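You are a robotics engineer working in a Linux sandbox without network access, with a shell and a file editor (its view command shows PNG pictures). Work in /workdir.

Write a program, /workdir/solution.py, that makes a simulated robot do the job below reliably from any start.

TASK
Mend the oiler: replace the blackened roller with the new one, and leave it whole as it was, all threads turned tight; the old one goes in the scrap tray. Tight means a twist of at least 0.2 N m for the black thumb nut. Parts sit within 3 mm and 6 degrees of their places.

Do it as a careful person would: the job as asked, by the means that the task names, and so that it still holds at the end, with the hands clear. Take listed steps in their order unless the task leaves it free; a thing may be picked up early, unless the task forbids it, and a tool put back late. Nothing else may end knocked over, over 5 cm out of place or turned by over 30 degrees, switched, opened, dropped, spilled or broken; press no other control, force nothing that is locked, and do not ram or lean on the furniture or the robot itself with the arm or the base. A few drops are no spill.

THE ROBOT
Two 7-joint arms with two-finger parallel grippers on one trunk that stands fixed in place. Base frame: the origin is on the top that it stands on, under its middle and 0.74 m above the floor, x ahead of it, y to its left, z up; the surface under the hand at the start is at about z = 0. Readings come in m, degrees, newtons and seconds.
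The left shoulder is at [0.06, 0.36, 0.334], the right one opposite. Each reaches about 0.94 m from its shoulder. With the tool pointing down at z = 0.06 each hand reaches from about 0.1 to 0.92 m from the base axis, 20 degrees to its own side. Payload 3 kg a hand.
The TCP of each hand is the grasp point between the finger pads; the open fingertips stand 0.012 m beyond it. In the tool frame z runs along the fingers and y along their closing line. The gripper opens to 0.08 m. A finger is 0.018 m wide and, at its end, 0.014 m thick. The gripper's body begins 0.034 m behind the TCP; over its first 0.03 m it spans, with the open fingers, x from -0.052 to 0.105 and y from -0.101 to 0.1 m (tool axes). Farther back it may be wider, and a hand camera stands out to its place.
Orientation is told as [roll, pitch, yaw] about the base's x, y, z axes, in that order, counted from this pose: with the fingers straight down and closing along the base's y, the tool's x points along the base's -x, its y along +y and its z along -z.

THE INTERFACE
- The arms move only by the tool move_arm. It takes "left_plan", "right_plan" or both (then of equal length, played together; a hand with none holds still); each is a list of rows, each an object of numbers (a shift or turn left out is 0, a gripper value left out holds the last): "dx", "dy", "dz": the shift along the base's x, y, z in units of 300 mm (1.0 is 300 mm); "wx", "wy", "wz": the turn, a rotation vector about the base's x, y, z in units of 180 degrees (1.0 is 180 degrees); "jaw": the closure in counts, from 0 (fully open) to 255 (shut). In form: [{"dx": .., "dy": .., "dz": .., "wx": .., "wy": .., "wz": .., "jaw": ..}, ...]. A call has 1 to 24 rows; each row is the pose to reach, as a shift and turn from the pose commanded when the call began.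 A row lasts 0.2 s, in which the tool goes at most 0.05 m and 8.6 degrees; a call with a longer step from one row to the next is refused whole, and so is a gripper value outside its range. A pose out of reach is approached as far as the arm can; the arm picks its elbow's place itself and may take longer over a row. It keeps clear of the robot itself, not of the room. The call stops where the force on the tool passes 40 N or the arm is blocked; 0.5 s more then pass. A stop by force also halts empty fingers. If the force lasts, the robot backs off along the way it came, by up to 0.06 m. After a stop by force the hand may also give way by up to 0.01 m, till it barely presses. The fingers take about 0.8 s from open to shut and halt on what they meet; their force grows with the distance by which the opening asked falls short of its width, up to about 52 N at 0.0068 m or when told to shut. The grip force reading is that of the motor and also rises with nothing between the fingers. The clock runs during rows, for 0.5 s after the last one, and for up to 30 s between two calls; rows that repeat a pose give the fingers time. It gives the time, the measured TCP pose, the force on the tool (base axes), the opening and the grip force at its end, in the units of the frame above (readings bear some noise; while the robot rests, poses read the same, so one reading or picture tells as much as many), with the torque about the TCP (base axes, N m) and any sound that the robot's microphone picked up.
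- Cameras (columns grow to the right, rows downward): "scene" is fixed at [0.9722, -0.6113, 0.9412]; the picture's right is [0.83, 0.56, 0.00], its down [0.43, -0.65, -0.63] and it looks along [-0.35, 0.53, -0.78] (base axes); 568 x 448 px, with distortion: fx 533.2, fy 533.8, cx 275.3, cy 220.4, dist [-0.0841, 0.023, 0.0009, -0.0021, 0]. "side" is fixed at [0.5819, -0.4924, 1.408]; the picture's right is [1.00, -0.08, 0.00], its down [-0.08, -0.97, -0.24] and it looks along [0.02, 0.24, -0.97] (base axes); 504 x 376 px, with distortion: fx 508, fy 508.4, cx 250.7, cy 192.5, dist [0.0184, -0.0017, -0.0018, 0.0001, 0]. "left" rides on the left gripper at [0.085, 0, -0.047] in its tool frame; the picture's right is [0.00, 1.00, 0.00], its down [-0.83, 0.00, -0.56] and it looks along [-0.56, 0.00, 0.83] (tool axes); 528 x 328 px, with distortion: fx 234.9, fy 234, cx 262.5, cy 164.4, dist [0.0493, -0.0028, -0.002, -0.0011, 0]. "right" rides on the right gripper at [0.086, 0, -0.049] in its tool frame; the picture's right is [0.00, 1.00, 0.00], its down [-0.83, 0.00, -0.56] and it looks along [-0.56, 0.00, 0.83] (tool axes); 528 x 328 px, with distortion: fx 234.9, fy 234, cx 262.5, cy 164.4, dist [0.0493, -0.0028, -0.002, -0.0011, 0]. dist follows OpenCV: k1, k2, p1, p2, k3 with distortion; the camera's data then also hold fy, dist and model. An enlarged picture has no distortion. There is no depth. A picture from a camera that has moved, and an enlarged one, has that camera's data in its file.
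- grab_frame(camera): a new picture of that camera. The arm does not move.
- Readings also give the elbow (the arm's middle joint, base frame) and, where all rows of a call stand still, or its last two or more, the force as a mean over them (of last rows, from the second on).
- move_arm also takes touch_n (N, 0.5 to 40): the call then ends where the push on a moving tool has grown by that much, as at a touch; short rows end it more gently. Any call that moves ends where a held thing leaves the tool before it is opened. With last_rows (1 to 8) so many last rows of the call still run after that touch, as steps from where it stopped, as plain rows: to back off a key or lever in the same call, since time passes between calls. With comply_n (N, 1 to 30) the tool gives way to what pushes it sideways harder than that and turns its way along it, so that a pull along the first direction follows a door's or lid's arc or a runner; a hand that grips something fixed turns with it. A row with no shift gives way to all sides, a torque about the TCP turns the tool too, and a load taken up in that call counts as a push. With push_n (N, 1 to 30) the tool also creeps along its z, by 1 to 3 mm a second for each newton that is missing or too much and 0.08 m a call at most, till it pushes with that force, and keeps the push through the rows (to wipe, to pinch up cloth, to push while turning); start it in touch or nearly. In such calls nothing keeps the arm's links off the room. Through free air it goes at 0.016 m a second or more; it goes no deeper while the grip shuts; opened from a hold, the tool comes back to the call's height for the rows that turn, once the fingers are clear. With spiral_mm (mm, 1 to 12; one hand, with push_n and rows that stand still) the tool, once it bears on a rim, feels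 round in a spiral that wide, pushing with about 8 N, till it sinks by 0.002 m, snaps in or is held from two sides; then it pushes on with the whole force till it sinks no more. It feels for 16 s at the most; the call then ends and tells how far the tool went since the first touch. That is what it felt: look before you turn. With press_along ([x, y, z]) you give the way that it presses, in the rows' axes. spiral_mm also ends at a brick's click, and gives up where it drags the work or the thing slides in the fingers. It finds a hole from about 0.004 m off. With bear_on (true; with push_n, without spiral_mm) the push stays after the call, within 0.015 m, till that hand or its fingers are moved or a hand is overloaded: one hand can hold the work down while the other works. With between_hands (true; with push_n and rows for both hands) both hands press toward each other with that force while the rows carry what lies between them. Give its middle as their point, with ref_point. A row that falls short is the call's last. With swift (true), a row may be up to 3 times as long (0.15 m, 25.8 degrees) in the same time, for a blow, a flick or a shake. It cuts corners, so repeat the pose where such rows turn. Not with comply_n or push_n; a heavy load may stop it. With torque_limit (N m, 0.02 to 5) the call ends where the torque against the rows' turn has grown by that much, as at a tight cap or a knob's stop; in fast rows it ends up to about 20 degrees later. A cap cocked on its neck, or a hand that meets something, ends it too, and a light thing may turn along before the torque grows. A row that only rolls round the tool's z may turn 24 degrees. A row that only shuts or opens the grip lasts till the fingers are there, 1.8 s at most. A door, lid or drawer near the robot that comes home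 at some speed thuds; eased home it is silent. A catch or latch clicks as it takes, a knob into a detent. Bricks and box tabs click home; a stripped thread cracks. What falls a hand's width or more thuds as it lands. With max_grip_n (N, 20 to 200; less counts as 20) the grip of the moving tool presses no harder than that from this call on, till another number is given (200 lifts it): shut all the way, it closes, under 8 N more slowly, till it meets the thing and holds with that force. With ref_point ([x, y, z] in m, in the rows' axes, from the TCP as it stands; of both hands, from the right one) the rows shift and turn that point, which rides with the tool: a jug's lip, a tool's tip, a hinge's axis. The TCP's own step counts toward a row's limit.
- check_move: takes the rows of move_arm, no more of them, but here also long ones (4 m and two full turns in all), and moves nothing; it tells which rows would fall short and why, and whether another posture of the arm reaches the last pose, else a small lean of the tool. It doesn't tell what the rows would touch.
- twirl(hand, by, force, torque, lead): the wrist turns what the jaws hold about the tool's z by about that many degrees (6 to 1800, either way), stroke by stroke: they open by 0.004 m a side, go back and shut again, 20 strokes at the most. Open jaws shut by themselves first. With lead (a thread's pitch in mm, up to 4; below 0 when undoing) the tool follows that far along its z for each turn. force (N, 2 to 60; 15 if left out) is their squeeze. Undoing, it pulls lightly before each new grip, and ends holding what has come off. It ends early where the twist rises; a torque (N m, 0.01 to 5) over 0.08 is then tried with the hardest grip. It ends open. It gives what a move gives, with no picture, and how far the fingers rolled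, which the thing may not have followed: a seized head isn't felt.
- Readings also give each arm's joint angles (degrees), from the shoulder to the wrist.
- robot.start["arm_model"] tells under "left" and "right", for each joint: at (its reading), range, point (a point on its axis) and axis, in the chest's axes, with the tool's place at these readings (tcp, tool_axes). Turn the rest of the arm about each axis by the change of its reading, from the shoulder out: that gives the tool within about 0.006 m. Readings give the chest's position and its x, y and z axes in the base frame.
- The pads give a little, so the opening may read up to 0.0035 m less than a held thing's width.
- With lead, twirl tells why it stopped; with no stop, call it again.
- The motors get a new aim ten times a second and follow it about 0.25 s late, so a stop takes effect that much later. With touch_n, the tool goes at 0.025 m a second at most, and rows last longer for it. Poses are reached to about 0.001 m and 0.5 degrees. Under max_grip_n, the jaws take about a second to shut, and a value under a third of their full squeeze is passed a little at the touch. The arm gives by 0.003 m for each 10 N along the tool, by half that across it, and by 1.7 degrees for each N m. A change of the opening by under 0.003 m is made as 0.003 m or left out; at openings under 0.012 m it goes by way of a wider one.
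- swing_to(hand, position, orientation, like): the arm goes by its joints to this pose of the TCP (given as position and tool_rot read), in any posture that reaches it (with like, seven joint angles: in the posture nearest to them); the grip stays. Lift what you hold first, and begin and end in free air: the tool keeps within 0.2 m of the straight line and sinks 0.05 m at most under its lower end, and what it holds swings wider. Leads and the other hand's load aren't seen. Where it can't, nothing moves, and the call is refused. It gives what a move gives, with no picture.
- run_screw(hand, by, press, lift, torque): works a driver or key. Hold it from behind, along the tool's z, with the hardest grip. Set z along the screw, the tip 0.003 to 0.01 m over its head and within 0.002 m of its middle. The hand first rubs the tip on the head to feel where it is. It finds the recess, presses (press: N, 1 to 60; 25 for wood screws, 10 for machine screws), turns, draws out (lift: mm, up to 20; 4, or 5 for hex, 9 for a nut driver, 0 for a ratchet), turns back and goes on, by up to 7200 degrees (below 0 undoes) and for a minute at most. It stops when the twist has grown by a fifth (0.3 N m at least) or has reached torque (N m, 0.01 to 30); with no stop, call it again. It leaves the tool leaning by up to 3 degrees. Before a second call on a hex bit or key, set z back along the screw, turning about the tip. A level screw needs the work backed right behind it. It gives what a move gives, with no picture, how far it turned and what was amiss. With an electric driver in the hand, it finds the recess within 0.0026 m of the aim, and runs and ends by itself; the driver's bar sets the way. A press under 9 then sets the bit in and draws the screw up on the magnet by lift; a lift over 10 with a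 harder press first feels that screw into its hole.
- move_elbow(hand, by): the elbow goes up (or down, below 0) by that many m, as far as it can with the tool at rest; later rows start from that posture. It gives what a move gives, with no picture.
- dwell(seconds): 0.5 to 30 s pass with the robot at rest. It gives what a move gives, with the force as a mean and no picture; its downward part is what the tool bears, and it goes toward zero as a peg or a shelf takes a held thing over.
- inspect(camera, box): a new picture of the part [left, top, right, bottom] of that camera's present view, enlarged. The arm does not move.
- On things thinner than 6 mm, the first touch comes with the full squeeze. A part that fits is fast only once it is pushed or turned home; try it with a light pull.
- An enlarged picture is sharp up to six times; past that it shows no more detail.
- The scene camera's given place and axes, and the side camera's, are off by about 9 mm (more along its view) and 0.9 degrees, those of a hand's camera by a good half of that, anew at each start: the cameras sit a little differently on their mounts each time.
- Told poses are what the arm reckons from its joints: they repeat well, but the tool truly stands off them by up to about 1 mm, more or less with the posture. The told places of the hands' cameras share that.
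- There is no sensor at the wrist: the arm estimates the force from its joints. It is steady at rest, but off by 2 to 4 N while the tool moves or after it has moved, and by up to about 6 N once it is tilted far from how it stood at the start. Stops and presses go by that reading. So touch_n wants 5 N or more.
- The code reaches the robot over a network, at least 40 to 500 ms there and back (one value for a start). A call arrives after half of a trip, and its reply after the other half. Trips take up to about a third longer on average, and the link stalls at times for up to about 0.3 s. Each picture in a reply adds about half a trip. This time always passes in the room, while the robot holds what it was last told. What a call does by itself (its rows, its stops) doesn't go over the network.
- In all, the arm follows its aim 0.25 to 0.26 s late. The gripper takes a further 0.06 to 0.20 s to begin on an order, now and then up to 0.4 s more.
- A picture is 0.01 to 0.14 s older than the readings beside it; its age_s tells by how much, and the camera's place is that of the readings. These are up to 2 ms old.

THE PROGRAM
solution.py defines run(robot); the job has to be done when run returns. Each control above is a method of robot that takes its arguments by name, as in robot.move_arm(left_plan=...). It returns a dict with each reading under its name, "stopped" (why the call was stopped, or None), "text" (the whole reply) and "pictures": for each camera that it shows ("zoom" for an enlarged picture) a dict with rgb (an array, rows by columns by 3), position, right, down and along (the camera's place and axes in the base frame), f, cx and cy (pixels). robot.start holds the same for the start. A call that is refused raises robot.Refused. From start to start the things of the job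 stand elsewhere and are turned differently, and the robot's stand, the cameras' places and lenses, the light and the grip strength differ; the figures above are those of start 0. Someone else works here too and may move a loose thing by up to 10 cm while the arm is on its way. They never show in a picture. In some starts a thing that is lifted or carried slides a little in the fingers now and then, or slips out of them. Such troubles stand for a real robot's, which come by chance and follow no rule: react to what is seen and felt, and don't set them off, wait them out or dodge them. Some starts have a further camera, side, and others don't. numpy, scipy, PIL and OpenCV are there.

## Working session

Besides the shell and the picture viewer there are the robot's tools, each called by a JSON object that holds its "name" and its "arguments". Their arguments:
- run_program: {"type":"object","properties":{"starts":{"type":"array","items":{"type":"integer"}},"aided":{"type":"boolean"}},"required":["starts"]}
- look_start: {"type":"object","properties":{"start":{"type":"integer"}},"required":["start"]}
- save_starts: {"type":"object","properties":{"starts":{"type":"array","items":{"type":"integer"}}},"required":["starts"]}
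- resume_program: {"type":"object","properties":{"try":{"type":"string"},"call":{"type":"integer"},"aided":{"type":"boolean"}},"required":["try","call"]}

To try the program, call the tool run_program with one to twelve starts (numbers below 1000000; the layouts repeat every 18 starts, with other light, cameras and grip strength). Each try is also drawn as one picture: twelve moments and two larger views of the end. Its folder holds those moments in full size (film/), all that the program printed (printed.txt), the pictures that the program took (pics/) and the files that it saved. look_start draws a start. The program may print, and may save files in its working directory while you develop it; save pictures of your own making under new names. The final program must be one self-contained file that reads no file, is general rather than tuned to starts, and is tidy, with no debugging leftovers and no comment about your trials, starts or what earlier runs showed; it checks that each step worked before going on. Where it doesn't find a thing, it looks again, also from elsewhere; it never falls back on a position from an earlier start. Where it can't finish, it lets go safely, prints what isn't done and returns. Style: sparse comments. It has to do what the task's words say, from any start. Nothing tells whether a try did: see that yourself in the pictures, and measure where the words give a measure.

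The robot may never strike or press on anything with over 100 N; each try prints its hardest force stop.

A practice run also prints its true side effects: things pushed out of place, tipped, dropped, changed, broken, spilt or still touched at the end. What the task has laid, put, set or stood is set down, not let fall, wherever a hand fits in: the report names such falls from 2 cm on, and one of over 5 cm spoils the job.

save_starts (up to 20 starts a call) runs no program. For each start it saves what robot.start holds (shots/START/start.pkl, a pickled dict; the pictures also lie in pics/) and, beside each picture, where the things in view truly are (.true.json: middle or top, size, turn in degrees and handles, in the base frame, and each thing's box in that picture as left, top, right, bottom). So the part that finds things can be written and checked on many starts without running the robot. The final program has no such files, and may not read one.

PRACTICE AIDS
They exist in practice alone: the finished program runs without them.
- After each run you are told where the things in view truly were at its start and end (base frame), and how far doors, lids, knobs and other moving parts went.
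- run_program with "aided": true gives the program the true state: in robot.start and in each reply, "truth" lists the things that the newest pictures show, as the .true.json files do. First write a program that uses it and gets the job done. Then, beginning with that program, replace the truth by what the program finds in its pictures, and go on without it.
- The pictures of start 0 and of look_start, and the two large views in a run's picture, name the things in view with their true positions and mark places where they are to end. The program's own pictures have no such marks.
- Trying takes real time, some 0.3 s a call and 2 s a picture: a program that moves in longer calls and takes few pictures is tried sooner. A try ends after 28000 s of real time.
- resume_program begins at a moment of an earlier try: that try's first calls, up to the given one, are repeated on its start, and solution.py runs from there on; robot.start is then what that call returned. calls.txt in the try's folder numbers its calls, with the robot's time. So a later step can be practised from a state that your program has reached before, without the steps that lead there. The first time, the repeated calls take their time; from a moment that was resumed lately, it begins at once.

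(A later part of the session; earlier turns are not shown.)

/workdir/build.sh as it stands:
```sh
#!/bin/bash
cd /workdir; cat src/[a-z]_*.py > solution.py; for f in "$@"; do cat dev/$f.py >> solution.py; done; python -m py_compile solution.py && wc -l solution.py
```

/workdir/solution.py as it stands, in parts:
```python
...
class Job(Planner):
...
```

```bash
cd /workdir; sed -n 1,300p src/f_job.py
```

```text
# ---------------------------------------------------------------- what is known of the bench

class Bench:
    """The things of the job, where they are, and the looking that keeps this up to date."""

    def __init__(self, robot):
        self.robot = robot
        self.arms = {side: Arm(robot, side) for side in ('left', 'right')}
        self.arm = self.oiler = self.table = self.wood = None
        self.mount = np.eye(4)
        self.snags = []                        # points at which the hand has met something unseen
        self.held, self.hold = None, None      # the part in the hand, and its pose in the hand's frame
        self.old, self.new = roller('blackened roller', SOOT), roller('new roller', WHITE)
        self.upper, self.wick, self.bridge = roller('yellow roller', YELLOW), wick_bar(), bridge()
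        self.nuts = [thumb_nut('first'), thumb_nut('second')]
        self.tray = Part('scrap tray', RED, TRAY, (0.099, 0.054), 0.024)
        self.parts = [self.old, self.new, self.upper, self.wick, self.bridge, *self.nuts, self.tray]

    def things(self, *but):
        """The shapes and poses of what is known to stand about."""
        return [(FRAME, self.oiler)] + [(p.shape, p.pose) for p in self.parts if p.pose is not None and p not in but]

    def obstacles(self, centre, radius, known=None):
        """The tops of all that stands near a place; the oiler and the known part count by their shapes alone."""
        tops = self.table.tops()
        for shape, pose in [(BASE, self.oiler)] + ([(known.shape, known.pose)] if known else []):
            into = inverse(flattened(pose))
            outline, points = corners(shape, into @ pose)[:, :2], apply(into, tops)[:, :2]
            tops = tops[((points < outline.min(0) - 0.017) | (points > outline.max(0) + 0.017)).any(1)]
        edges = [apply(pose, solid.samples[::3, :3]) for shape, pose in self.things() for solid in shape]
        tops = np.vstack([tops, *self.snags, *edges])
        return tops[norm(tops[:, :2] - centre[:2], axis=1) < radius]

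    def travel(self, goal, height=CARRY):
        """Brings the hand over a goal, high enough for it and its load, and higher past anything tall."""
        arm = self.arm
        load = corners(self.held.shape, self.hold) if self.held else np.zeros((1, 3))
        hang = max(pose[2, 3] - min(underside(pose), apply(pose, load)[:, 2].min()) for pose in arm.path(goal))
        top = max(corners(*thing)[:, 2].max() for thing in self.things())
        goal = at_height(goal, max(height, top + hang + 0.008))
        arm.rise(goal[2, 3])
        gaps = self.table.distance_to_tall([pose[:3, 3] for pose in arm.path(goal)])
        if gaps.min() < min(0.14, gaps[0], gaps[-1]) - 0.01 and goal[2, 3] < HIGH:
            arm.rise(HIGH)
            arm.go(at_height(goal, HIGH))
        arm.go(goal)

    def look(self):
        arm = self.arm
        view = View(self.robot.grab_frame(camera=arm.side)['pictures'][arm.side], self.mount, self.wood)
        return view.without(fingers(arm.opening), arm.pose)

    def circle(self, centre, height):
        """Four views of a place, from all round."""
        arm, views = self.arm, []
        outward = centre - arm.shoulder[:2]
        place = arm.shoulder[:2] + outward * np.clip(norm(outward), 0.36, 0.72) / norm(outward)
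        if self.table.distance_to_tall([place])[0] < 0.13:
            height = max(height, 0.3)
        for twist in sorted((-135, -45, 45, 135), reverse=bool(arm.twist(arm.pose) > 0)):
            self.travel(arm.twisted(place, twist), height)
            views.append(self.look())
        return views

    def unknown(self, view, wanted=None):
        """The view without the things whose places are known, save the one that is wanted."""
        for shape, pose in self.things(wanted):
            view = view.without(shape, pose, 5)
        return view.without(self.held.shape, self.arm.pose @ self.hold, 21) if self.held else view

    def use_arm(self, side):
        if self.arm is not self.arms[side]:
            idle = self.arms['left' if side == 'right' else 'right']
            idle.rise(HIGH + 0.05)
            idle.go(frame((0.38, 0.5 * idle.sign, 0.45)))
            self.arm = self.arms[side]
            self.arm.grip(0.08)
        self.arm.rise(HIGH)

    def find_oiler(self):
        scan = [(x, y) for x in (0.6, 0.4) for y in (-0.15, 0.15, -0.4, 0.4)]
        for place in [*blue_places(self.robot.start['pictures'].values())][:3] + scan:
            for _ in range(2):
                self.use_arm('left' if place[1] > 0 else 'right')
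                self.arm.go(self.arm.twisted((*place, HIGH), -45))
                views = [self.look()]
                pose, support = best_of(
                    fit(views, WHOLE, at_height(guess, 0), spread_of((0.015, 0.015, 0.012), (0, 0, 6)))
                    for guess, _ in patches(views, STEEL, (0.07, 0.028), [0.1], place, 0.2, 3))
                if support < 0.55:
                    break
                place = pose[:2, 3]
                if place[1] * self.arm.sign > -0.03:
                    return flattened(pose)
        raise Mishap('the oiler was not found')

    def survey(self):
        """Looks at the oiler from all round, which gives its pose and the true place of the hand's camera."""
        rough, views, guesses = self.find_oiler(), [], []
        for twist, ahead, aside, height in ((-135, 0.02, 0.05, HIGH), (-45, 0.02, -0.05, HIGH), (45, 0.02, 0.05, HIGH),
                                            (135, 0.02, -0.05, HIGH), (135, 0, 0.03, 0.21), (45, 0.02, -0.03, 0.21),
                                            (-45, 0, 0.03, 0.21), (-135, 0.02, -0.03, 0.21)):
            self.arm.go(self.arm.twisted((*rough[:2, 3], height), twist) @ frame((-ahead, aside)))
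            view = self.look()
            guess, support = fit([view], WHOLE, rough, spread_of((0.018, 0.018, 0.012), (0, 0, 3)), 5)
            if support > 0.55:
                views.append(view)
                guesses.append(guess)
        if len(views) < 4:
            raise Mishap('the oiler was not seen clearly')
        oiler, mount, support = calibrate(views, WHOLE, guesses)
        if support < 0.55:
            raise Mishap('the views of the oiler do not agree')
        self.oiler, self.mount, self.wood = oiler, mount, np.median([view.wood for view in views], 0)
        places = [(0, 0, z) for z in (0.015, 0.015, 0.045, 0.075, POST_TOP)] + [(*stud, 0.1) for stud in STUDS]
        for part, place in zip(self.parts, places):
            part.seat = oiler @ frame(place)
            part.pose = None if part is self.new else part.seat
        self.table = Table(oiler[:2, 3])
        missing = [part for part in (self.tray, self.new) if not self.recognise(part, views[:4], oiler[:2, 3], 0.5)]
        for view in views[:4]:
            self.table.update(self.unknown(view))
        for part in missing:
            self.locate(part)
        return True

    def recognise(self, part, views, centre, radius):
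        """Takes the best sighting of a part on the table as its pose, if it is good enough."""
        pose, quality = best_of(seen for view in views for seen in find(self.unknown(view, part), part, centre, radius))
        if quality < (0.56 if part is self.tray else 0.66):
            return False
        part.pose = flattened(pose)
        return True

    def confirm(self, part, view, enough):
        """Measures a part anew where it is thought to stand."""
        spread = spread_of((0.004, 0.004, 0), (0, 0, 0 if part in self.nuts else 2))
        pose, support = fit([view], part.shape, part.pose, spread)
        if support > enough:
            part.pose = pose
        return support > enough

    def apart(self, part, views):
        """The views without the other things that have the part's colour."""
        for other in self.parts:
            if other is not part and other.colour is part.colour and other.pose is not None:
                views = [view.without(other.shape, other.pose, 5) for view in views]
        return views

    def examine(self, part, centre):
        """Measures from close by how a part lies near a place, if it does."""
        things = self.things(part, self.tray)
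        views = [view.behind(things) for view in self.apart(part, self.circle(centre, 0.21))]
        guesses = [] if part.pose is None else [part.pose]
        for place, _ in patches(views, part.colour, part.patch, np.arange(0.005, 0.135, 0.005), centre, 0.14, 2):
            guesses += likely_poses(views, part, place)
        pose, support = identify(views, part, guesses + [part.seat] * (part not in self.nuts), things)
        if support < 0.58:
            return False
        part.place(pose)
        for view in views:
            self.table.update(self.unknown(view))
        return True

    def locate(self, part):
        """Looks for a part however it lies: where it was last, then from high up all round."""
        centres = [self.oiler[:2, 3] + (x, y * self.arm.sign) for x, y in ((0, 0), (0.15, 0.25), (-0.2, 0.25), (-0.2, -0.2))]
        if part.pose is not None:
            if part is not self.tray and self.examine(part, part.pose[:2, 3]):
                return
            centres.insert(0, part.pose[:2, 3])
        for centre in centres:
            views = self.circle(centre, HIGH)
            if part is self.tray:
                found = self.recognise(part, views, centre, 0.4)
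            else:
                spots = patches(self.apart(part, views), part.colour, part.patch, np.arange(0.01, 0.135, 0.01), centre, 0.35, 3)
                found = any(self.examine(part, place[:2, 3]) for place, _ in spots)
            if found:
                return
        raise Failure(f'the {part.name} was not found')

    def check_hold(self):
        """Measures how the held part sits in the fingers."""
        part, hand, views = self.held, self.arm.pose, [self.look()]
        shape = [Solid(apply(self.hold, solid.corners)) for solid in part.shape]
        turn = (1, 5, 8) if part is self.bridge else 0 if part in self.nuts and tilt_of(self.hold) < 3 else (0, 6, 1)
        for pitches, enough in (([0], 0.5), (range(-50, 51, 10), 0.6)):
            pose, support = best_of(fit(views, shape, hand @ turned(pitch=pitch), spread_of((0.007, 0.001, 0.007), turn), 5)
                                    for pitch in pitches)
            if support > enough:
                self.hold = inverse(hand) @ pose @ self.hold
                return


# ---------------------------------------------------------------- where to grip and where to lay things

class Planner(Bench):
    def margin(self, hand, part, tops):
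        slack = min(self.arm.slack(hand), self.arm.slack(at_height(hand, CARRY)) + 0.005)
        return min(slack, clearance(hand, part.width + 0.012, tops)) if slack > 0 else slack - 0.02

    def grasps(self, part):
        """The ways to take an upright part, as the hand's pose in the part's frame, each with its cost."""
        top = (0, 0, part.grasp)
        if part in self.nuts:
            return [(frame(top, yaw), 0) for yaw in range(0, 360, 30)]
        if part is self.bridge:
            return [(frame(top, yaw), 0 if yaw % 180 == 90 else 0.02) for yaw in range(0, 360, 45)]
        leans = (0, -12, 12, -22, 22, -32, 32) if part.shape is ROLLER and part.on_table else (0,)
        return [(frame(top, yaw) @ frame((-shift, 0, 0)) @ turned(pitch=lean), 0.03 * abs(shift - 0.008) + abs(lean) / 5000)
                for yaw in (0, 180) for shift in np.arange(-0.036, 0.037, 0.004) for lean in leans]

    def righting_grasps(self, part):
        """The ways to take a part that lies anyhow; those after which it can be set upright cost least."""
        if part.long:
            ways = lattice(np.arange(-0.036, 0.037, 0.012), (0, 90), (0, 180))
        else:
            uphill = np.degrees(np.arctan2(part.pose[2, 1], part.pose[2, 0]))
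            ways = lattice([0], [0], uphill + np.arange(0, 360, 30))
        floor = corners(part.shape, part.pose)[:, 2].min()
        for shift, roll, yaw in ways:
            for lean in range(-180, 180, 5):
                hand = part.pose @ frame((shift, 0, part.middle)) @ turned(roll, 0, yaw) @ turned(pitch=lean)
                lift = max(floor + 0.002 - underside(hand), 0)
                if abs(hand[2, 1]) < 0.3 and tilt_of(hand) < STEEPEST and lift < 0.015:
                    grasp = inverse(part.pose) @ lifted(hand, lift)
                    yield grasp, (self.laying(part, inverse(grasp))[1] + 0.03 * abs(shift) + 0.01 * abs(hand[2, 1])
                                  + 0.2 * lift + min(abs(lean), 30) / 10000)

    def best_goal(self, part, hold, goals, tops):
        """The hand's pose that brings a part held like this to one of the goals with most room, and that room."""
        hands = [goal @ inverse(hold) for goal in goals]
        steepest = STEEPEST if part is self.old else 6
        margins = [self.margin(hand, part, tops) if tilt_of(hand) < steepest else -0.05 for hand in hands]
        best = np.argmax([min(margin, 0.006) - 1e-5 * k for k, margin in enumerate(margins)])
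        return hands[best], margins[best]

    def goals(self, part):
        """Where a part may end, best first, and what stands round there."""
        if part is self.old:
            goals = [self.tray.pose @ frame((x, 0, TRAY_FLOOR), yaw) for x in (0, -0.01, 0.01) for yaw in (0, 180)]
            return goals, self.obstacles(self.tray.pose[:2, 3], 0.2, self.tray)
        goals = [part.seat @ frame(yaw=yaw) for yaw in ((0, 180) if part is self.new else (0,))]
        return goals, np.vstack([apply(self.oiler, solid.samples[::2, :3]) for solid in FRAME])

    def aim(self, part):
        """The hand's pose that brings the held part to its goal, or None if that takes another grip."""
        if part in self.nuts:
            hand = self.arm.twisted(part.seat[:3, 3], 135) @ frame(-self.hold[:3, 3])
            return lifted(hand, THREAD) if tilt_of(self.hold) < 3 else None
        hand, margin = self.best_goal(part, self.hold, *self.goals(part))
        return hand if margin > 0.001 else None

    def plan_grasp(self, part, for_good):
        tops = self.obstacles(part.pose[:2, 3], 0.17, part)
        goals = self.goals(part) if for_good and part not in self.nuts else None
        grasps = self.grasps(part) if part.seated or part.on_table else self.righting_grasps(part)
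        best, best_merit = None, -np.inf
        for grasp, cost in sorted(grasps, key=lambda option: option[1]):
            if best_merit > 0.06 - cost:
                break
            hand = part.pose @ grasp
            here = self.margin(hand, part, tops)
            there = self.best_goal(part, inverse(grasp), *goals)[1] if goals and here > -0.01 else 0.006 * (not goals)
            merit = 10 * min(here, 0.003) + np.clip(here, 0, 0.006) + 0.018 * (there > 0.002) + np.clip(there, -0.02, 0.006)
            merit -= cost + abs(self.arm.twist(hand) - self.arm.twist(self.arm.pose)) / 2e5
            if merit > best_merit:
                best, best_merit = grasp, merit
        if best is None:
            raise Failure(f'the {part.name} cannot be gripped as it lies')
        return best

    def laying(self, part, hold):
        """The hand's pose over the origin that sets a part held like this down as upright as may be, and its cost."""
        if part in self.nuts:
            hold = hold @ frame(yaw=np.degrees(np.arctan2(-hold[1, 0], hold[1, 1])))
        points = corners(part.shape, hold)
        for pitch, give in part.rests:
            exact = turned(pitch=pitch) @ inverse(hold)
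            axis = np.cross(exact[:3, 2], (0, 0, 1))
            for tilt in range(0, give + 1, 5):
                hand = at_height(motion(np.r_[0, 0, 0, axis * np.radians(tilt) / (norm(axis) + 1e-9)]) @ exact, 0)
                touch = -apply(hand, points)[:, 2].min()
                drop = max(-underside(hand) - touch, 0)
                if tilt_of(hand) < STEEPEST and drop < 0.005:
                    hand = inverse(flattened(hand)) @ at_height(hand, touch + drop)
                    return hand, 0.008 * (pitch != 0) + tilt / 10000 + 0.5 * drop
        return frame((0, 0, max(-points[:, 2].min(), 0.013))), 0.02

    def free_spot(self, part):
        """The hand's pose for laying the held part on bare table, with room for it and for the hand."""
        arm, opening = self.arm, part.width + 0.012
        laying = self.laying(part, self.hold)[0]
        wanted = 0.045 if tilt_of(laying @ self.hold) < 5 else 0.09
        tops = self.obstacles(self.oiler[:2, 3], 0.8)
        anything = KDTree(tops[:, :2])
        low, high = corners(part.shape).min(0), corners(part.shape).max(0)
```

```bash
cd /workdir; sed -n 300,580p src/f_job.py
```

```text
        low, high = corners(part.shape).min(0), corners(part.shape).max(0)
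        feet = np.vstack([apply(self.hold, lattice(np.linspace(low[0], high[0], 7), *zip(low[1:], high[1:]))),
                          [(0, side * (opening / 2 + 0.014), 0) for side in (-1, 1)]])
        places = self.oiler[:3, 3] + lattice(*[np.arange(-0.42, 0.43, 0.015)] * 2, [0])
        places = places[places[:, 0] > 0.28]
        awkward = np.maximum(np.abs(norm(places[:, :2] - arm.shoulder[:2], axis=1) - 0.54) - 0.13, 0)
        cost = (0.06 * norm(places - self.oiler[:3, 3], axis=1) + 0.5 * awkward
                + 0.4 * np.maximum(0.2 - self.table.distance_to_tall(places), 0))
        options = []
        for turn in range(-135, 181, 45):
            hand = frame(yaw=yaw_of(arm.pose) + turn) @ laying
            room = anything.query((places[:, None] + apply(hand, feet))[..., :2])[0].min(1)
            for k in np.flatnonzero(room > 0.008):
                pose = frame(places[k]) @ hand
                strain = abs(turn) / 30000 + max(abs(arm.twist(pose)) - 115, 0) / 500
                options.append((cost[k] + strain - min(room[k], wanted), pose))
        options.sort(key=lambda option: option[0])
        for enough, spare in ((0.02, 0.004), (0.005, 0.001)):
            for _, hand in options:
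                near = tops[anything.query_ball_point(hand[:2, 3], 0.2)]
                high = near[:, 2] > 0.05
                again = frame((*apply(hand @ self.hold, (0, 0, part.middle))[:2], part.grasp), yaw_of(hand))
                if all(min(arm.slack(pose), clearance(pose, opening, near[high])) > enough
                       and clearance(pose, opening, near[~high]) > spare for pose in (hand, again)):
                    return hand
        raise Failure(f'there is no room for the {part.name}')


# ---------------------------------------------------------------- the job

class Job(Planner):
    def approach(self, part, for_good):
        """Brings the hand over a part, looking at it on the way; gives the grasp."""
        grasp = self.plan_grasp(part, for_good)
        self.travel(part.pose @ grasp)
        if part.on_table:
            view = self.look()
            if self.confirm(part, view, 0.6):
                self.table.update(self.unknown(view))
            else:
                self.locate(part)
            grasp = self.plan_grasp(part, for_good)
            self.travel(part.pose @ grasp)
        return grasp

    def take(self, part, for_good):
        arm, opening = self.arm, part.width + 0.012
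        grasp = self.approach(part, for_good)
        arm.grip(opening)
        tops = self.obstacles(part.pose[:2, 3], 0.17, part)
        hover = next((height for height in np.arange(0.04, 0.14, 0.01)
                      if clearance(lifted(part.pose @ grasp, height), opening, tops) > 0.015), 0.14)
        arm.go(lifted(part.pose @ grasp, hover))
        if part.on_table and not self.confirm(part, self.look(), 0.45):
            raise Mishap(f'the {part.name} has been moved')
        hand = part.pose @ grasp
        arm.settle(lifted(hand, hover))
        if not arm.lower(hand[2, 3]):
            self.snags += list(apply(arm.pose, [(0, side * (opening / 2 + 0.008), -0.01) for side in (-1, 1)]))
            raise Mishap(f'the hand met something on its way to the {part.name}')
        arm.grip(0)
        if not part.width - (0.004 if tilt_of(grasp) < STEEPEST else 0.014) < arm.opening < part.width + 0.003:
            raise Mishap(f'the fingers missed the {part.name}')
        hold = inverse(arm.pose) @ part.pose
        self.lift(part, frame((0, -apply(hold, (0, 0, part.middle))[1])) @ hold)

    def unscrew(self, nut):
        arm = self.arm
        hand = lifted(arm.twisted(nut.seat[:3, 3], -135), nut.grasp)
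        self.reach_round(hand)
        for stroke in range(14):
            arm.spin(0, 270, LEAD)
            if abs(arm.opening - nut.width) > 0.003:
                raise Mishap(f'the fingers missed the {nut.name}')
            if stroke >= 7:
                before = arm.height
                arm.play([arm.row((0, 0, 0.003))] * 2)
                if arm.height > before + 0.0015:
                    return self.lift(nut, frame((0, 0, -nut.grasp)))
                arm.play([arm.row((0, 0, -0.003))])
            arm.spin(LOOSE, -270)
        raise Failure(f'the {nut.name} does not come off')

    def reach_round(self, hand):
        """Brings the open fingers down round a nut on its stud."""
        self.travel(hand)
        self.arm.grip(LOOSE + 0.002)
        self.arm.settle(lifted(hand, 0.03))
        if not self.arm.lower(hand[2, 3]):
            raise Mishap('the hand met something on its way to the stud')

    def lift(self, part, hold):
        self.held, self.hold, part.pose = part, hold, None
        self.arm.load = self.arm.opening
        self.arm.rise()

    def pick(self, part, for_good):
        if part in self.nuts and part.seated:
            self.unscrew(part)
        elif self.held is not part:
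            self.take(part, for_good)

    def let_go(self):
        arm, part = self.arm, self.held
        part.pose, self.held, arm.load = arm.pose @ self.hold, None, None
        arm.grip(part.width + 0.009)
        arm.rise()

    def set_down(self, hand):
        self.arm.go(lifted(hand, 0.045))
        if not self.arm.lower(hand[2, 3], 0.002):
            self.snags.append((self.arm.pose @ self.hold)[:3, 3])
            raise Mishap(f'the {self.held.name} met something on its way down')
        self.let_go()

    def park(self, part):
        hand = self.free_spot(part)
        self.travel(hand)
        self.check_hold()
        self.set_down(flattened(hand) @ self.laying(part, self.hold)[0])
        if tilt_of(part.pose) < 4:
            part.pose = flattened(part.pose)
        else:
            part.lost = True

    def scrap(self, part):
        arm, tray = self.arm, self.tray
        stands = [arm.twisted((*tray.pose[:2, 3], 0.22), twist) @ frame((-0.02, aside))
                  for twist in range(-135, 136, 15) for aside in (-0.15, 0.15)]
        tops = self.obstacles(tray.pose[:2, 3], 0.4)
        self.travel(max(stands, key=lambda stand: min(self.margin(stand, part, tops), 0.04)
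                        - 0.1 * norm(stand[:2, 3] - self.oiler[:2, 3])), 0.22)
        if not self.recognise(tray, [self.look()], tray.pose[:2, 3], 0.25):
            self.locate(tray)
        if (hand := self.aim(part)) is not None:
            self.travel(hand)
            self.check_hold()
        if (hand := self.aim(part)) is not None:
            self.set_down(hand)
            pose, support = fit([self.look()], part.shape, part.pose, spread_of((0.008, 0.008, 0.002), (0, 0, 5)))
            part.pose, part.lost = (pose, False) if support > 0.65 else (part.pose, True)

    def insert(self, part):
        """Lowers the held part into its slots or onto its studs."""
        arm, studs = self.arm, part is self.bridge or part in self.nuts
        entry = (STUD_TOP if studs else POST_TOP) + 0.008 - part.seat[2, 3] - THREAD * (part in self.nuts)
        hand = self.aim(part)
        self.travel(hand)
        arm.go(lifted(hand, entry))
        self.check_hold()
        if (hand := self.aim(part)) is None:
            return
        arm.settle(lifted(hand, entry))
        home = arm.lower(hand[2, 3], 0.002)
        if not home and studs:
            arm.feel_in()
            home = arm.lower(hand[2, 3], 0.002)
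        if not home:
            raise Mishap(f'the {part.name} did not go in')
        self.let_go()
        part.pose = part.seat
        part.lost = self.seat_offset(part) is None

    def seat_offset(self, part):
        """How high over its seat a part is seen, or None if it is not seen there."""
        view = self.look() if part.seat[2, 3] >= POST_TOP else self.look().without(POSTS, self.oiler)
        spread = spread_of((0.001, 0.001, 0.008), 0) if part in self.nuts else spread_of(0.003, (0, 2, 2))
        pose, support = fit([view], part.shape, part.seat, spread)
        return pose[2, 3] - part.seat[2, 3] if support > 0.52 else None

    def tighten(self, nut):
        """Runs a nut down its stud with a light grip, and turns on with a hard one until the fingers slip."""
        arm = self.arm
        over = lifted(arm.twisted(nut.seat[:3, 3], 135), nut.grasp)
        self.travel(over)
        offset = self.seat_offset(nut)
        if offset is None:
            nut.lost = True
            return False
        strokes = round(THREAD / LEAD) if offset > 0.0025 else 2
        self.reach_round(lifted(over, strokes * LEAD))
        for _ in range(strokes):
            arm.spin(nut.width - 0.002, -270, -LEAD)
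            arm.spin(LOOSE, 270)
        arm.spin(nut.width - 0.002, -270)
        arm.spin(LOOSE, 200)
        idle = arm.resistance(LOOSE)
        twist = arm.resistance(0) - idle
        arm.grip(LOOSE)
        arm.rise()
        offset = self.seat_offset(nut)
        return twist > 0.12 and (offset is None or offset < 0.0025)

    def take_off(self, part):
        if part.on_table:
            return True
        self.pick(part, False)
        self.park(part)

    def throw_out(self, part):
        if part.pose is not None and (np.abs(apply(inverse(self.tray.pose) @ part.pose, [
                (x, 0, 0.015) for x in (-0.072, 0.072)])) < (0.097, 0.052, 0.027)).all():
            return True
        self.pick(part, True)
        (self.park if self.aim(part) is None else self.scrap)(part)

    def put_in(self, part):
        if part.seated:
            return True
        self.pick(part, True)
        (self.park if self.aim(part) is None else self.insert)(part)

    def fasten(self, nut):
        return self.put_in(nut) and self.tighten(nut)

    def recover(self, part):
        if self.held and self.arm.slipped:
            part.pose, self.held, self.arm.load = self.arm.pose @ self.hold, None, None
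        if not self.held:
            part.lost = not (part in self.nuts and part.seated)
            self.arm.grip(part.width + 0.012)
        self.arm.rise()

    def persist(self, step, part):
        """Repeats a step until it finds its work done."""
        troubled = False
        for _ in range(16):
            try:
                if troubled:
                    self.recover(part)
                    troubled = False
                if part.lost:
                    self.locate(part)
                if step(part):
                    return
            except Mishap as mishap:
                print(f'Trying again: {mishap}')
                troubled = True
        raise Failure(f'too many tries with the {part.name}')

    def steps(self):
        stack = [self.upper, self.wick, self.bridge]
        return ([('take off', self.take_off, part) for part in self.nuts + stack[::-1]]
                + [('scrap', self.throw_out, self.old)]
                + [('put in', self.put_in, part) for part in [self.new] + stack]
                + [('fasten', self.fasten, nut) for nut in self.nuts[::-1]])

    def prepare(self):
        for _ in range(3):
            try:
                return self.survey()
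            except Mishap as mishap:
                print(f'Trying again: {mishap}')
        raise Failure('the oiler could not be measured')

    def withdraw(self):
        """Lays down what is still in the hand, and takes the hand away."""
        arm = self.arm
        if self.held:
            with suppress(Mishap, Failure):
                self.park(self.held)
        if self.held:
            with suppress(Mishap):
                arm.lower(0.015)
        arm.load = None
        with suppress(Mishap):
            arm.grip(max(arm.opening, 0.042))
            arm.rise(0.3)


def run(robot):
    job = Job(robot)
    steps = job.steps()
    try:
        job.prepare()
        while steps:
            job.persist(*steps[0][1:])
            del steps[0]
    except Failure as failure:
        print(f'Stopped, as {failure}. Not done:', ', '.join(f'{verb} the {part.name}' for verb, _, part in steps))
    job.withdraw()
```

```bash
cd /workdir; for f in ed hook inject st show; do echo "### $f"; cat dev/$f.py; done; cat dev/sum.sh; ls runs/016*
```

```text
### ed
def sub(path, old, new, count=1):
    path='/workdir/src/'+path if '/' not in path else path
    s=open(path).read(); assert old in s, (path, old[:70]); open(path,'w').write(s.replace(old,new,count))
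def between(path, a, b, new):
    path='/workdir/src/'+path if '/' not in path else path
    s=open(path).read(); i=s.index(a); j=s.index(b,i) if b else len(s); open(path,'w').write(s[:i]+new+s[j:])
J,A,T,V,P,C='f_job.py','e_arm.py','d_table.py','c_view.py','b_parts.py','a_core.py'
### hook


# ======== development hook
import pickle as _pk, traceback as _tb, sys as _sys, warnings as _w; _w.simplefilter("ignore", UserWarning)
_print = print
_REC = []
_STATE = dict(n=0, clock=0, truth={}, last=None)
def log(*a):
    with open('log.txt', 'a') as f: _print(*a, file=f)
def print(*a):
    log('PRINT', *a)
    _print(f"[{_STATE['n']} {_STATE['clock']}]", ' '.join(map(str, a)).replace('Trying again: ', '')[:90])
def _fmt(P): return np.r_[P[:3,3]*1000, Rotation.from_matrix(P[:3,:3]).as_euler('xyz',degrees=True)].round(1).tolist()
def _where():
    return '>'.join(f.name for f in _tb.extract_stack()[:-2] if f.name[0] != '_' and (hasattr(Job, f.name) or hasattr(Arm, f.name))).replace('persist>','').replace('>play','')
class _Proxy:
    def __init__(s, robot): s.r = robot; s.start = robot.start; s.Refused = robot.Refused
    def __getattr__(s, name):
        def call(**kw):
            r = getattr(s.r, name)(**kw); _STATE['n'] += 1; _STATE['clock'] = r.get('clock') or _STATE['clock']
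            h = kw.get('camera') or ('left' if 'left_plan' in kw else 'right' if 'right_plan' in kw else _STATE['last']); _STATE['last'] = h
            extra = [l[:150] for l in r['text'].split('\n') if any(w in l.lower() for w in ('sound', 'heard', 'short', 'microph', 'spiral', 'felt'))]
            if name == 'grab_frame': log(_STATE['n'], 'LOOK', _where())
            else: log(_STATE['n'], r.get('clock'), _where(), r.get(h+'_position'), r.get(h+'_tool_rot'), 'F', r.get(h+'_ft_force'), 'Tz', r.get(h+'_ft_torque',[0]*3)[2], 'op', r.get(h+'_opening'), r.get(h+'_finger_force'), 'J', [round(x) for x in r.get(h+'_joint angles',[])], ('STOP ' + r['stopped'][:160]) if r['stopped'] else '', *extra)
            if name == 'grab_frame':
                pic = dict(r['pictures'][h]); pic['png'] = cv2.imencode('.png', np.ascontiguousarray(pic.pop('rgb')))[1]
                J = _STATE['job']
                _REC.append(dict(n=_STATE['n'], tag=_where(), pic=pic, truth=r.get('truth'), hand=h, read={k: v for k, v in J.arm.reading.items() if k.startswith(h)}, mount=J.mount, wood=J.wood, oiler=J.oiler, held=J.held and J.held.name, hold=J.hold, poses={p.name: p.pose for p in J.parts}))
                for t in r.get('truth') or []:
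                    if 'centre' in t and 'nut' not in t['name']:
                        old = _STATE['truth'].get(t['name']); _STATE['truth'][t['name']] = t
                        if old and norm(np.subtract(old['centre'], t['centre'])) > 0.004 and any(w in t['name'] for w in ('tray', 'rest', 'leaflet')): log('   MOVED', t['name'], old['centre'], t['centre'])
                _STATE['now'] = r.get('truth') or []
            return r
        return call
def _err(part, pose):
    key = {'yellow roller': 'yellow upper', 'wick bar': 'wick'}.get(part.name, 'nut' if 'nut' in part.name else part.name)
    ts = [t for t in _STATE.get('now', []) if key in t['name'] and 'centre' in t]
    if not ts or pose is None: return ()
    t = min(ts, key=lambda t: norm(np.subtract(t['centre'][:2], pose[:2,3])))
    c = apply(pose, (0, 0, t['size'][2]/2))
    return 'err', ((c - t['centre']) @ pose[:3,:3] * 1000).round(1).tolist(), round(float(wrap(yaw_of(pose)-t['yaw'], 180)), 1), 'true', t['centre'], t['tilt']
_fit = fit
def fit(views, shape, guess, spread, tries=3):
    p, q = _fit(views, shape, guess, spread, tries)
    if _sys._getframe(1).f_code.co_name not in ('find', '<listcomp>', '<genexpr>', 'identify'):
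        part = _sys._getframe(1).f_locals.get('part')
        log('   FIT', _sys._getframe(1).f_code.co_name, part and part.name, round(q, 2), 'delta', _fmt(inverse(guess) @ p), *(isinstance(part, Part) and _err(part, p) or ()))
    return p, q
_find = find
def find(view, part, *a):
    out = list(_find(view, part, *a))
    log('   FIND', part.name, [(_fmt(p)[:3], round(float(q), 2)) for p, q in out], *(out and _err(part, max(out, key=lambda x: x[1])[0]) or ()))
    return out
_identify = identify
def identify(views, part, *a):
    p, q = _identify(views, part, *a); log('   IDENT', part.name, round(q, 2), _fmt(p), 'tilt', round(tilt_of(p)), *_err(part, p)); return p, q
_calibrate = calibrate
def calibrate(*a):
    o = _calibrate(*a); log('   CAL', _fmt(o[0]), _fmt(o[1]), round(o[2], 2)); return o
def _wrap(cls, name, after):
    old = getattr(cls, name)
    def _new(s, *a):
        before = getattr(s, 'hold', None); out = old(s, *a); after(s, out, before, *a); return out
    setattr(cls, name, _new)
_wrap(Bench, 'check_hold', lambda s, o, b: log('   HOLD', s.held.name, 'SAME' if b is s.hold else _fmt(s.hold @ inverse(b)), *_err(s.held, s.arm.pose @ s.hold)))
_wrap(Planner, 'plan_grasp', lambda s, o, b, part, *a: log('   GRASP', part.name, _fmt(o), 'hand', _fmt(part.pose @ o)))
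_wrap(Arm, 'resistance', lambda s, o, b, op: log('   TWIST', op, round(o, 2)))
_wrap(Bench, '__init__', lambda s, *a: _STATE.update(job=s))
_run = run
def run(robot):
    try: _run(_Proxy(robot))
    except Exception: _print(_tb.format_exc()[-500:]); log(_tb.format_exc())
    finally:
        _pk.dump(_REC, open('rec.pkl', 'wb')); _print('end', _STATE['n'], _STATE['clock'])
def _dump(s, name):
    d = {k: v for k, v in s.__dict__.items() if k in ('oiler', 'wood', 'mount', 'snags', 'hold')}
    _pk.dump(dict(d=d, side=s.arm.side, load=s.arm.load, held=s.held and s.held.name, height=s.table.height.astype(np.float16), parts={p.name: (p.pose, p.seat, p.lost) for p in s.parts}), open(name, 'wb'))
_persist = Job.persist
def _persist2(s, step, part):
    k = [(f.__name__, p) for _, f, p in s.steps()].index((step.__name__, part))
    if k < _STATE.get('skip', 0): return
    log('STEP', k, part.name, step.__name__, 'call', _STATE['n']); _dump(s, f'state{k}.pkl'); _STATE['step'] = k
    try: return _persist(s, step, part)
    except Failure: _dump(s, 'stateF.pkl'); raise
Job.persist = _persist2
_locate = Bench.locate
def _locate2(s, part):
    log('LOCATE', part.name, 'call', _STATE['n']); _dump(s, f"stateL{_STATE['n']}.pkl"); return _locate(s, part)
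Bench.locate = _locate2
def _load(s, path):
    S = _pk.load(open(path, 'rb')); s.__dict__.update(S['d']); s.arm = s.arms[S['side']]; s.arm.load = S['load']; s.table = Table(s.oiler[:2, 3])
    h = S['height'].astype(float); s.table.height = np.where(h > 0.2, Table.TALL, np.where(h > 0, Table.CLUTTER, 0))
    for p in s.parts:
        p.pose, p.seat, p.lost = S['parts'][p.name]
        if p.name == S['held']: s.held = p
def _resume(path, step):
    _STATE['skip'] = step; Job.prepare = lambda s: _load(s, path)
### inject
# ======== drop injection
_play = Arm.play
_DROP = dict(left=None, rng=None)
def _play2(s, rows, **o):
    J = _STATE['job']
    if _DROP['left'] is not None and J.held is not None and 'dx' in rows[0] and not o:
        pts = np.array([[0, 0, 0]] + [[r.get(k, 0) * 0.3 for k in ('dx', 'dy', 'dz')] for r in rows])
        L = np.cumsum(norm(np.diff(pts, axis=0), axis=1))
        if L[-1] > _DROP['left']:
            k = int(np.argmax(L > _DROP['left'])); _DROP['left'] = None
            rows = [dict(r, **(s.jaw(J.held.width + 0.008) if i >= k else {})) for i, r in enumerate(rows[:k + 4])]
            log('DROPPED', J.held.name, 'row', k)
            _play(s, rows, **o); _play(s, [s.row()] * 3); s.grip(0)
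            raise Mishap('injected')
        _DROP['left'] -= L[-1]
    return _play(s, rows, **o)
Arm.play = _play2
_lift = Job.lift
def _lift2(s, part, hold):
    rng = _DROP['rng'] = _DROP['rng'] or np.random.default_rng(int(abs(s.mount[0, 3]) * 1e7))
    p = _CHANCE['nut' if part in s.nuts else 'roller' if part.shape is ROLLER else part.name.split()[0]]
    p /= 1 + 2 * _DROP.get(_STATE.get('step'), 0)
    _DROP['left'] = rng.uniform(0.02, 0.16) if rng.random() < p else None
    if _DROP['left']: _DROP[_STATE.get('step')] = _DROP.get(_STATE.get('step'), 0) + 1
    return _lift(s, part, hold)
Job.lift = _lift2
_CHANCE = dict(nut=0.4, roller=0.3, wick=0.7, bridge=0.7)
Job.tighten = lambda s, nut: True
### st
import sys,time; sys.path.insert(0,'/workdir/dev')
from vis import *
def loadrec(run):
    R=pickle.load(open(run+'/rec.pkl','rb'))
    for r in R: r['pic']['rgb']=cv2.imdecode(r['pic']['png'],1)
    return R
def state(run,name,read=None):
    S=pickle.load(open(f'{run}/{name}.pkl','rb')); s=Job(type('F',(),dict(start=dict(read or {}))))
    s.__dict__.update(S['d']); s.arm = s.arms[S['side']]; s.arm.load = S['load']; s.table = Table(s.oiler[:2, 3])
    h = S['height'].astype(float); s.table.height = np.where(h > 0.2, Table.TALL, np.where(h > 0, Table.CLUTTER, 0))
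    for p in s.parts:
        p.pose, p.seat, p.lost = S['parts'][p.name]
        if p.name == S['held']: s.held = p
    return s
def mapim(J):
    h=J.table.height; im=np.dstack([np.where(h>0.2,255,np.where(h>0,110,30))]*3).astype(np.uint8).copy()
    for shape,pose in J.things():
        for so in shape:
            q=((apply(pose,so.samples[:,:3])[:,:2]-J.table.points[0,0,:2])/Table.CELL).astype(int).clip(0,len(h)-1); im[q[:,0],q[:,1]]=(255,0,0)
    return im[::-1,::-1].copy()
### show
import sys, pickle, cv2, numpy as np
R=pickle.load(open(sys.argv[1]+'/rec.pkl','rb'))
ns=[int(a) for a in sys.argv[2:]]
ims=[]
for r in R:
    if r['n'] in ns:
        im=cv2.imdecode(r['pic']['png'],1)[...,::-1].copy()
        cv2.putText(im,f"{r['n']} {r['tag'][-30:]}",(4,14),0,0.45,(0,0,255),1); ims.append(im)
while len(ims)%3 and len(ims)>3: ims.append(np.zeros_like(ims[0]))
rows=[np.hstack(ims[i:i+3]) for i in range(0,len(ims),3)]
cv2.imwrite('/tmp/a.png',np.vstack(rows))
#!/bin/bash
grep -E "STEP|FIT|FIND|CAL|MOVED|PRINT|STOP|sound|heard|IDENT|HOLD|GRASP|TWIST|LOCATE|DROP|spiral" $1/log.txt | grep -v "FIT survey" | sed -E 's/ (J|F) \[[^]]*\]//g; s/np.float64//g; s/stopped in row [0-9]+ \([a-z]+ hand\)://; s/; the commanded pose.*//; s/the force on the tool changed by as much as was asked/touch/' | cut -c1-${2:-190}
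runs/016_start56:
calls.txt
film
film.png
log.txt
pics
printed.txt
rec.pkl
solution.py
state0.pkl
state1.pkl
state10.pkl
state11.pkl
state2.pkl
state3.pkl
state4.pkl
state5.pkl
state6.pkl
state7.pkl
state8.pkl
state9.pkl
stateL106.pkl
stateL139.pkl
stateL240.pkl
stateL284.pkl
stateL325.pkl
stateL346.pkl
stateL370.pkl
stateL388.pkl
stateL83.pkl

runs/016_start57:
calls.txt
film
film.png
log.txt
pics
printed.txt
rec.pkl
solution.py
state0.pkl
state1.pkl
state10.pkl
state11.pkl
state2.pkl
state3.pkl
state4.pkl
state5.pkl
state6.pkl
state7.pkl
state8.pkl
state9.pkl
stateL123.pkl
stateL143.pkl
stateL282.pkl
stateL307.pkl
stateL369.pkl
stateL51.pkl
stateL73.pkl

runs/016_start58:
calls.txt
film
film.png
log.txt
pics
printed.txt
rec.pkl
solution.py
state0.pkl
state1.pkl
state2.pkl
stateF.pkl
stateL131.pkl
stateL152.pkl
stateL236.pkl
stateL254.pkl
stateL272.pkl
stateL293.pkl
stateL335.pkl
stateL354.pkl
stateL370.pkl
stateL386.pkl
stateL407.pkl
stateL426.pkl
stateL444.pkl
stateL465.pkl
stateL484.pkl
stateL50.pkl
stateL96.pkl

runs/016_start59:
calls.txt
film
film.png
log.txt
pics
printed.txt
rec.pkl
solution.py
state0.pkl
state1.pkl
state2.pkl
state3.pkl
stateF.pkl
stateL116.pkl
stateL137.pkl
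stateL155.pkl
stateL256.pkl
stateL81.pkl

runs/016_start60:
calls.txt
film
film.png
log.txt
pics
printed.txt
rec.pkl
solution.py
state0.pkl
state1.pkl
stateF.pkl
stateL112.pkl
stateL51.pkl
stateL76.pkl

runs/016_start61:
calls.txt
film
film.png
log.txt
pics
printed.txt
rec.pkl
solution.py
state0.pkl
state1.pkl
state2.pkl
stateF.pkl
stateL117.pkl
stateL152.pkl
stateL183.pkl
stateL49.pkl
stateL72.pkl
stateL94.pkl

runs/016_start62:
calls.txt
film
film.png
log.txt
pics
printed.txt
rec.pkl
solution.py
state0.pkl
state1.pkl
state2.pkl
state3.pkl
state4.pkl
state5.pkl
stateF.pkl
stateL114.pkl
stateL147.pkl
stateL181.pkl
stateL250.pkl
stateL272.pkl
stateL296.pkl
stateL317.pkl
stateL337.pkl
stateL357.pkl
stateL377.pkl
stateL399.pkl
stateL419.pkl
stateL441.pkl
stateL464.pkl
stateL485.pkl
stateL504.pkl
stateL527.pkl
stateL76.pkl
stateL95.pkl

runs/016_start63:
calls.txt
film
film.png
log.txt
pics
printed.txt
rec.pkl
solution.py
state0.pkl
state1.pkl
state10.pkl
state11.pkl
state2.pkl
state3.pkl
state4.pkl
state5.pkl
state6.pkl
state7.pkl
state8.pkl
state9.pkl
stateL127.pkl
stateL194.pkl
stateL264.pkl
stateL327.pkl
stateL370.pkl
stateL97.pkl
```

```bash
cd /workdir; ./build.sh
```

```text
1290 solution.py
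```

{"name": "run_program", "arguments": {"starts": [100,101]}}

```text
start 100: the program ran to its end; ended at 858 s after 406 calls; force stops 0; side effects: none; picture: runs/017_start100/film.png
truly, at the start (base frame, m): new roller middle [0.608, -0.248, 0.015], turned -175.0 degrees; yellow upper roller middle [0.5, -0.145, 0.06], turned 0.0 degrees; oiler bridge middle [0.5, -0.145, 0.115], turned 0.0 degrees; black thumb nut middle [0.443, -0.163, 0.107], turned 0.0 degrees; black thumb nut middle [0.557, -0.127, 0.107], turned 0.0 degrees; blackened roller middle [0.5, -0.145, 0.03], turned 0.0 degrees; scrap tray top [0.765, -0.03, 0.004], turned 0.0 degrees; oiler leaflet middle [0.422, 0.22, 0.133], turned 14.0 degrees; scrap tray middle [0.765, -0.03, 0.015], turned 0.0 degrees; wooden roller rest middle [0.74, -0.16, 0.016], turned 0.0 degrees
truly, at the end (base frame, m): new roller middle [0.5, -0.145, 0.03], turned -180.0 degrees; yellow upper roller middle [0.499, -0.145, 0.06], turned 0.0 degrees; oiler bridge middle [0.5, -0.144, 0.115], turned 0.0 degrees; black thumb nut middle [0.443, -0.163, 0.107], turned 6.0 degrees; black thumb nut middle [0.557, -0.127, 0.107], turned 22.0 degrees; blackened roller middle [0.766, -0.027, 0.019], turned 0.0 degrees; scrap tray top [0.765, -0.03, 0.004], turned 0.0 degrees; grey parts tray middle [0.235, -0.075, 0.008], turned 0.0 degrees; wooden roller rest middle [0.74, -0.16, 0.016], turned 0.0 degrees; oiler leaflet middle [0.422, 0.22, 0.133], turned 14.0 degrees
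Trying again: the bridge met something on its way down
Trying again: the bridge met something on its way down
Trying again: the bridge met something on its way down
Trying again: the bridge met something on its way down
Trying again: the bridge met something on its way down
Trying again: the bridge met something on its way down
Trying again: the bridge met something on its way down

start 101: the program ran to its end; ended at 726 s after 382 calls; force stops 0; side effects: none; picture: runs/017_start101/film.png
truly, at the start (base frame, m): new roller middle [0.727, -0.219, 0.015], turned 24.0 degrees; yellow upper roller middle [0.45, -0.145, 0.06], turned 0.0 degrees; oiler bridge middle [0.45, -0.145, 0.115], turned 0.0 degrees; black thumb nut middle [0.393, -0.163, 0.107], turned 0.0 degrees; black thumb nut middle [0.507, -0.127, 0.107], turned 0.0 degrees; blackened roller middle [0.45, -0.145, 0.03], turned 0.0 degrees; scrap tray top [0.715, -0.03, 0.004], turned 0.0 degrees; oiler leaflet middle [0.333, 0.175, 0.133], turned 2.0 degrees; scrap tray middle [0.715, -0.03, 0.015], turned 0.0 degrees; wooden roller rest middle [0.722, -0.153, 0.016], turned -3.0 degrees
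truly, at the end (base frame, m): new roller middle [0.45, -0.145, 0.03], turned 0.0 degrees; yellow upper roller middle [0.451, -0.145, 0.06], turned 0.0 degrees; oiler bridge middle [0.449, -0.145, 0.115], turned -1.0 degrees; black thumb nut middle [0.393, -0.163, 0.107], turned -86.0 degrees; black thumb nut middle [0.507, -0.127, 0.107], turned -93.0 degrees; blackened roller middle [0.704, -0.028, 0.019], turned 0.0 degrees; scrap tray top [0.715, -0.03, 0.004], turned 0.0 degrees; grey parts tray middle [0.185, -0.075, 0.008], turned 0.0 degrees; oiler leaflet middle [0.333, 0.175, 0.133], turned 2.0 degrees; wooden roller rest middle [0.722, -0.153, 0.016], turned -3.0 degrees
Trying again: the second thumb nut has been moved
```

```bash
cd /workdir; ls runs/017_start100 runs/017_start100/pics | head -70; sed -n 1,5p runs/017_start100/calls.txt; grep -n "touch" runs/017_start100/calls.txt | head -60 | cut -c1-200
```

```text
runs/017_start100:
calls.txt
film
film.png
pics
printed.txt
solution.py

runs/017_start100/pics:
000_left.json
000_left.png
000_right.json
000_right.png
000_scene.json
000_scene.png
000_side.json
000_side.png
008_right.json
008_right.png
010_right.json
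010_right.png
013_right.json
013_right.png
015_right.json
015_right.png
018_right.json
018_right.png
020_right.json
020_right.png
023_right.json
023_right.png
025_right.json
025_right.png
028_right.json
028_right.png
067_right.json
067_right.png
102_right.json
102_right.png
118_right.json
118_right.png
124_right.json
124_right.png
131_right.json
131_right.png
138_right.json
138_right.png
145_right.json
145_right.png
151_right.json
151_right.png
158_right.json
158_right.png
165_right.json
165_right.png
180_right.json
180_right.png
196_right.json
196_right.png
211_right.json
211_right.png
213_right.json
213_right.png
219_right.json
219_right.png
222_right.json
222_right.png
226_right.json
226_right.png
234_right.json
1 2.1 s move_arm
2 6.1 s move_arm
3 7.2 s move_arm
4 8.6 s move_arm
5 11.3 s move_arm
```

View /workdir/runs/017_start100/film.png

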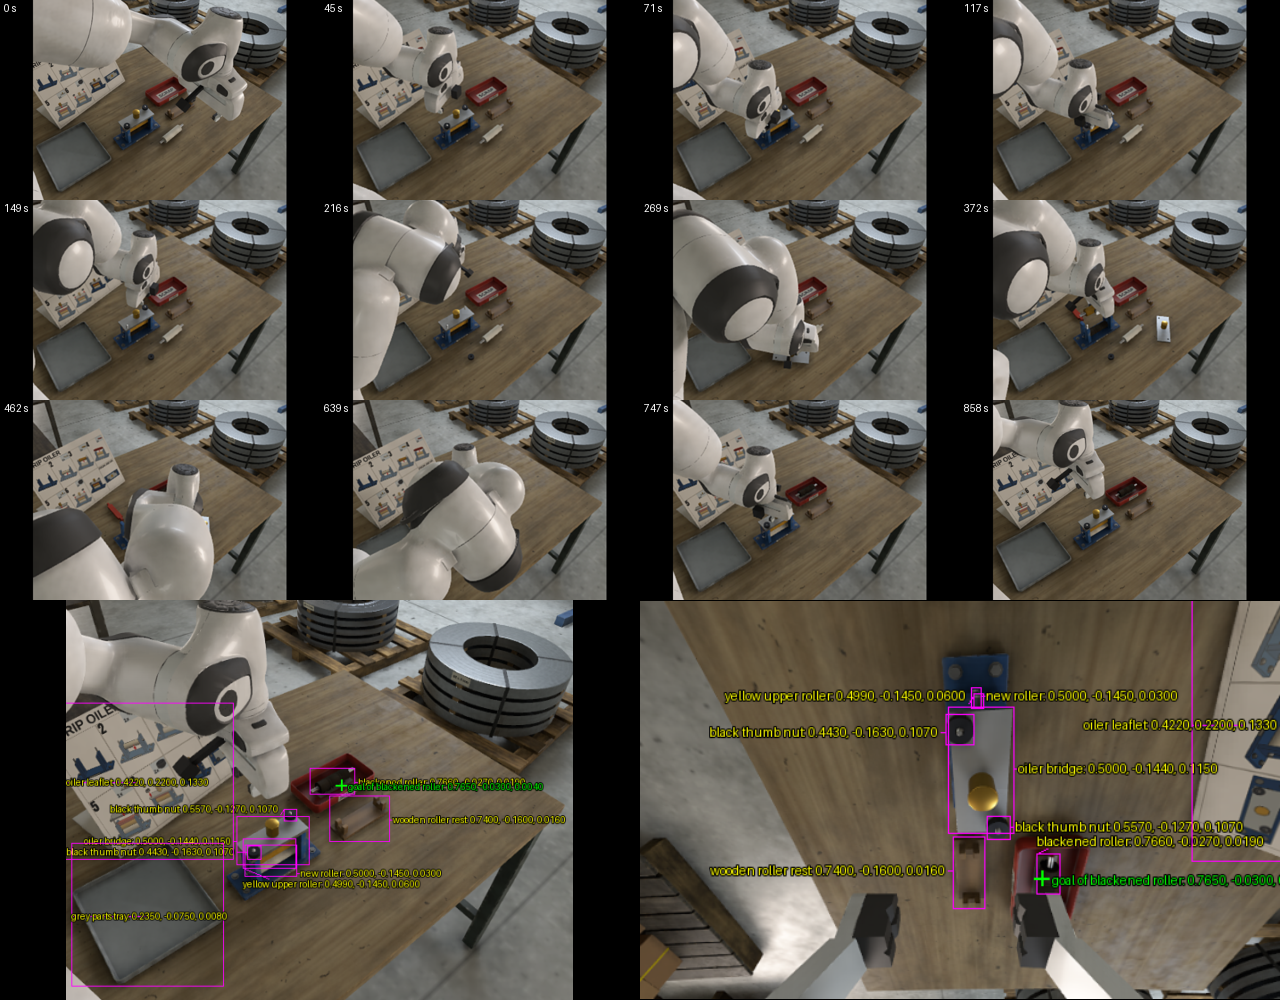

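```bash
cd /workdir; ./build.sh hook; cat >> solution.py <<'E'
_steps = Job.steps
Job.steps = lambda s: _steps(s)[:3]
E
```

```text
1388 solution.py
```

{"name": "run_program", "arguments": {"starts": [100], "aided": true}}

```text
start 100: the program ran to its end; ended at 408 s after 153 calls; force stops 0; side effects: none; picture: runs/018_start100/film.png
truly, at the start (base frame, m): new roller middle [0.608, -0.248, 0.015], turned -175.0 degrees; yellow upper roller middle [0.5, -0.145, 0.06], turned 0.0 degrees; oiler bridge middle [0.5, -0.145, 0.115], turned 0.0 degrees; black thumb nut middle [0.443, -0.163, 0.107], turned 0.0 degrees; black thumb nut middle [0.557, -0.127, 0.107], turned 0.0 degrees; blackened roller middle [0.5, -0.145, 0.03], turned 0.0 degrees; scrap tray top [0.765, -0.03, 0.004], turned 0.0 degrees; oiler leaflet middle [0.422, 0.22, 0.133], turned 14.0 degrees; scrap tray middle [0.765, -0.03, 0.015], turned 0.0 degrees; wooden roller rest middle [0.74, -0.16, 0.016], turned 0.0 degrees
truly, at the end (base frame, m): new roller middle [0.608, -0.248, 0.015], turned -175.0 degrees; yellow upper roller middle [0.5, -0.145, 0.06], turned 0.0 degrees; red wick bar middle [0.5, -0.145, 0.082], turned 0.0 degrees; oiler bridge middle [0.546, 0.005, 0.023], turned 45.0 degrees; black thumb nut middle [0.397, -0.295, 0.007], turned 164.0 degrees; black thumb nut middle [0.486, -0.295, 0.007], turned -127.0 degrees; blackened roller middle [0.5, -0.145, 0.03], turned 0.0 degrees; scrap tray top [0.765, -0.03, 0.004], turned 0.0 degrees; oiler leaflet middle [0.422, 0.22, 0.133], turned 14.0 degrees; scrap tray middle [0.765, -0.03, 0.015], turned 0.0 degrees; wooden roller rest middle [0.74, -0.16, 0.016], turned 0.0 degrees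; grey parts tray middle [0.235, -0.075, 0.008], turned 0.0 degrees
[50 132.0] the part slipped out of the fingers
[89 238.7] stopped in row 6 (right hand): the arm was blocked (arm near the robot's body); the comman
[90 240.0] stopped in row 1 (right hand): the arm was blocked (arm near the robot's body); the comman
end 153 407.9
```

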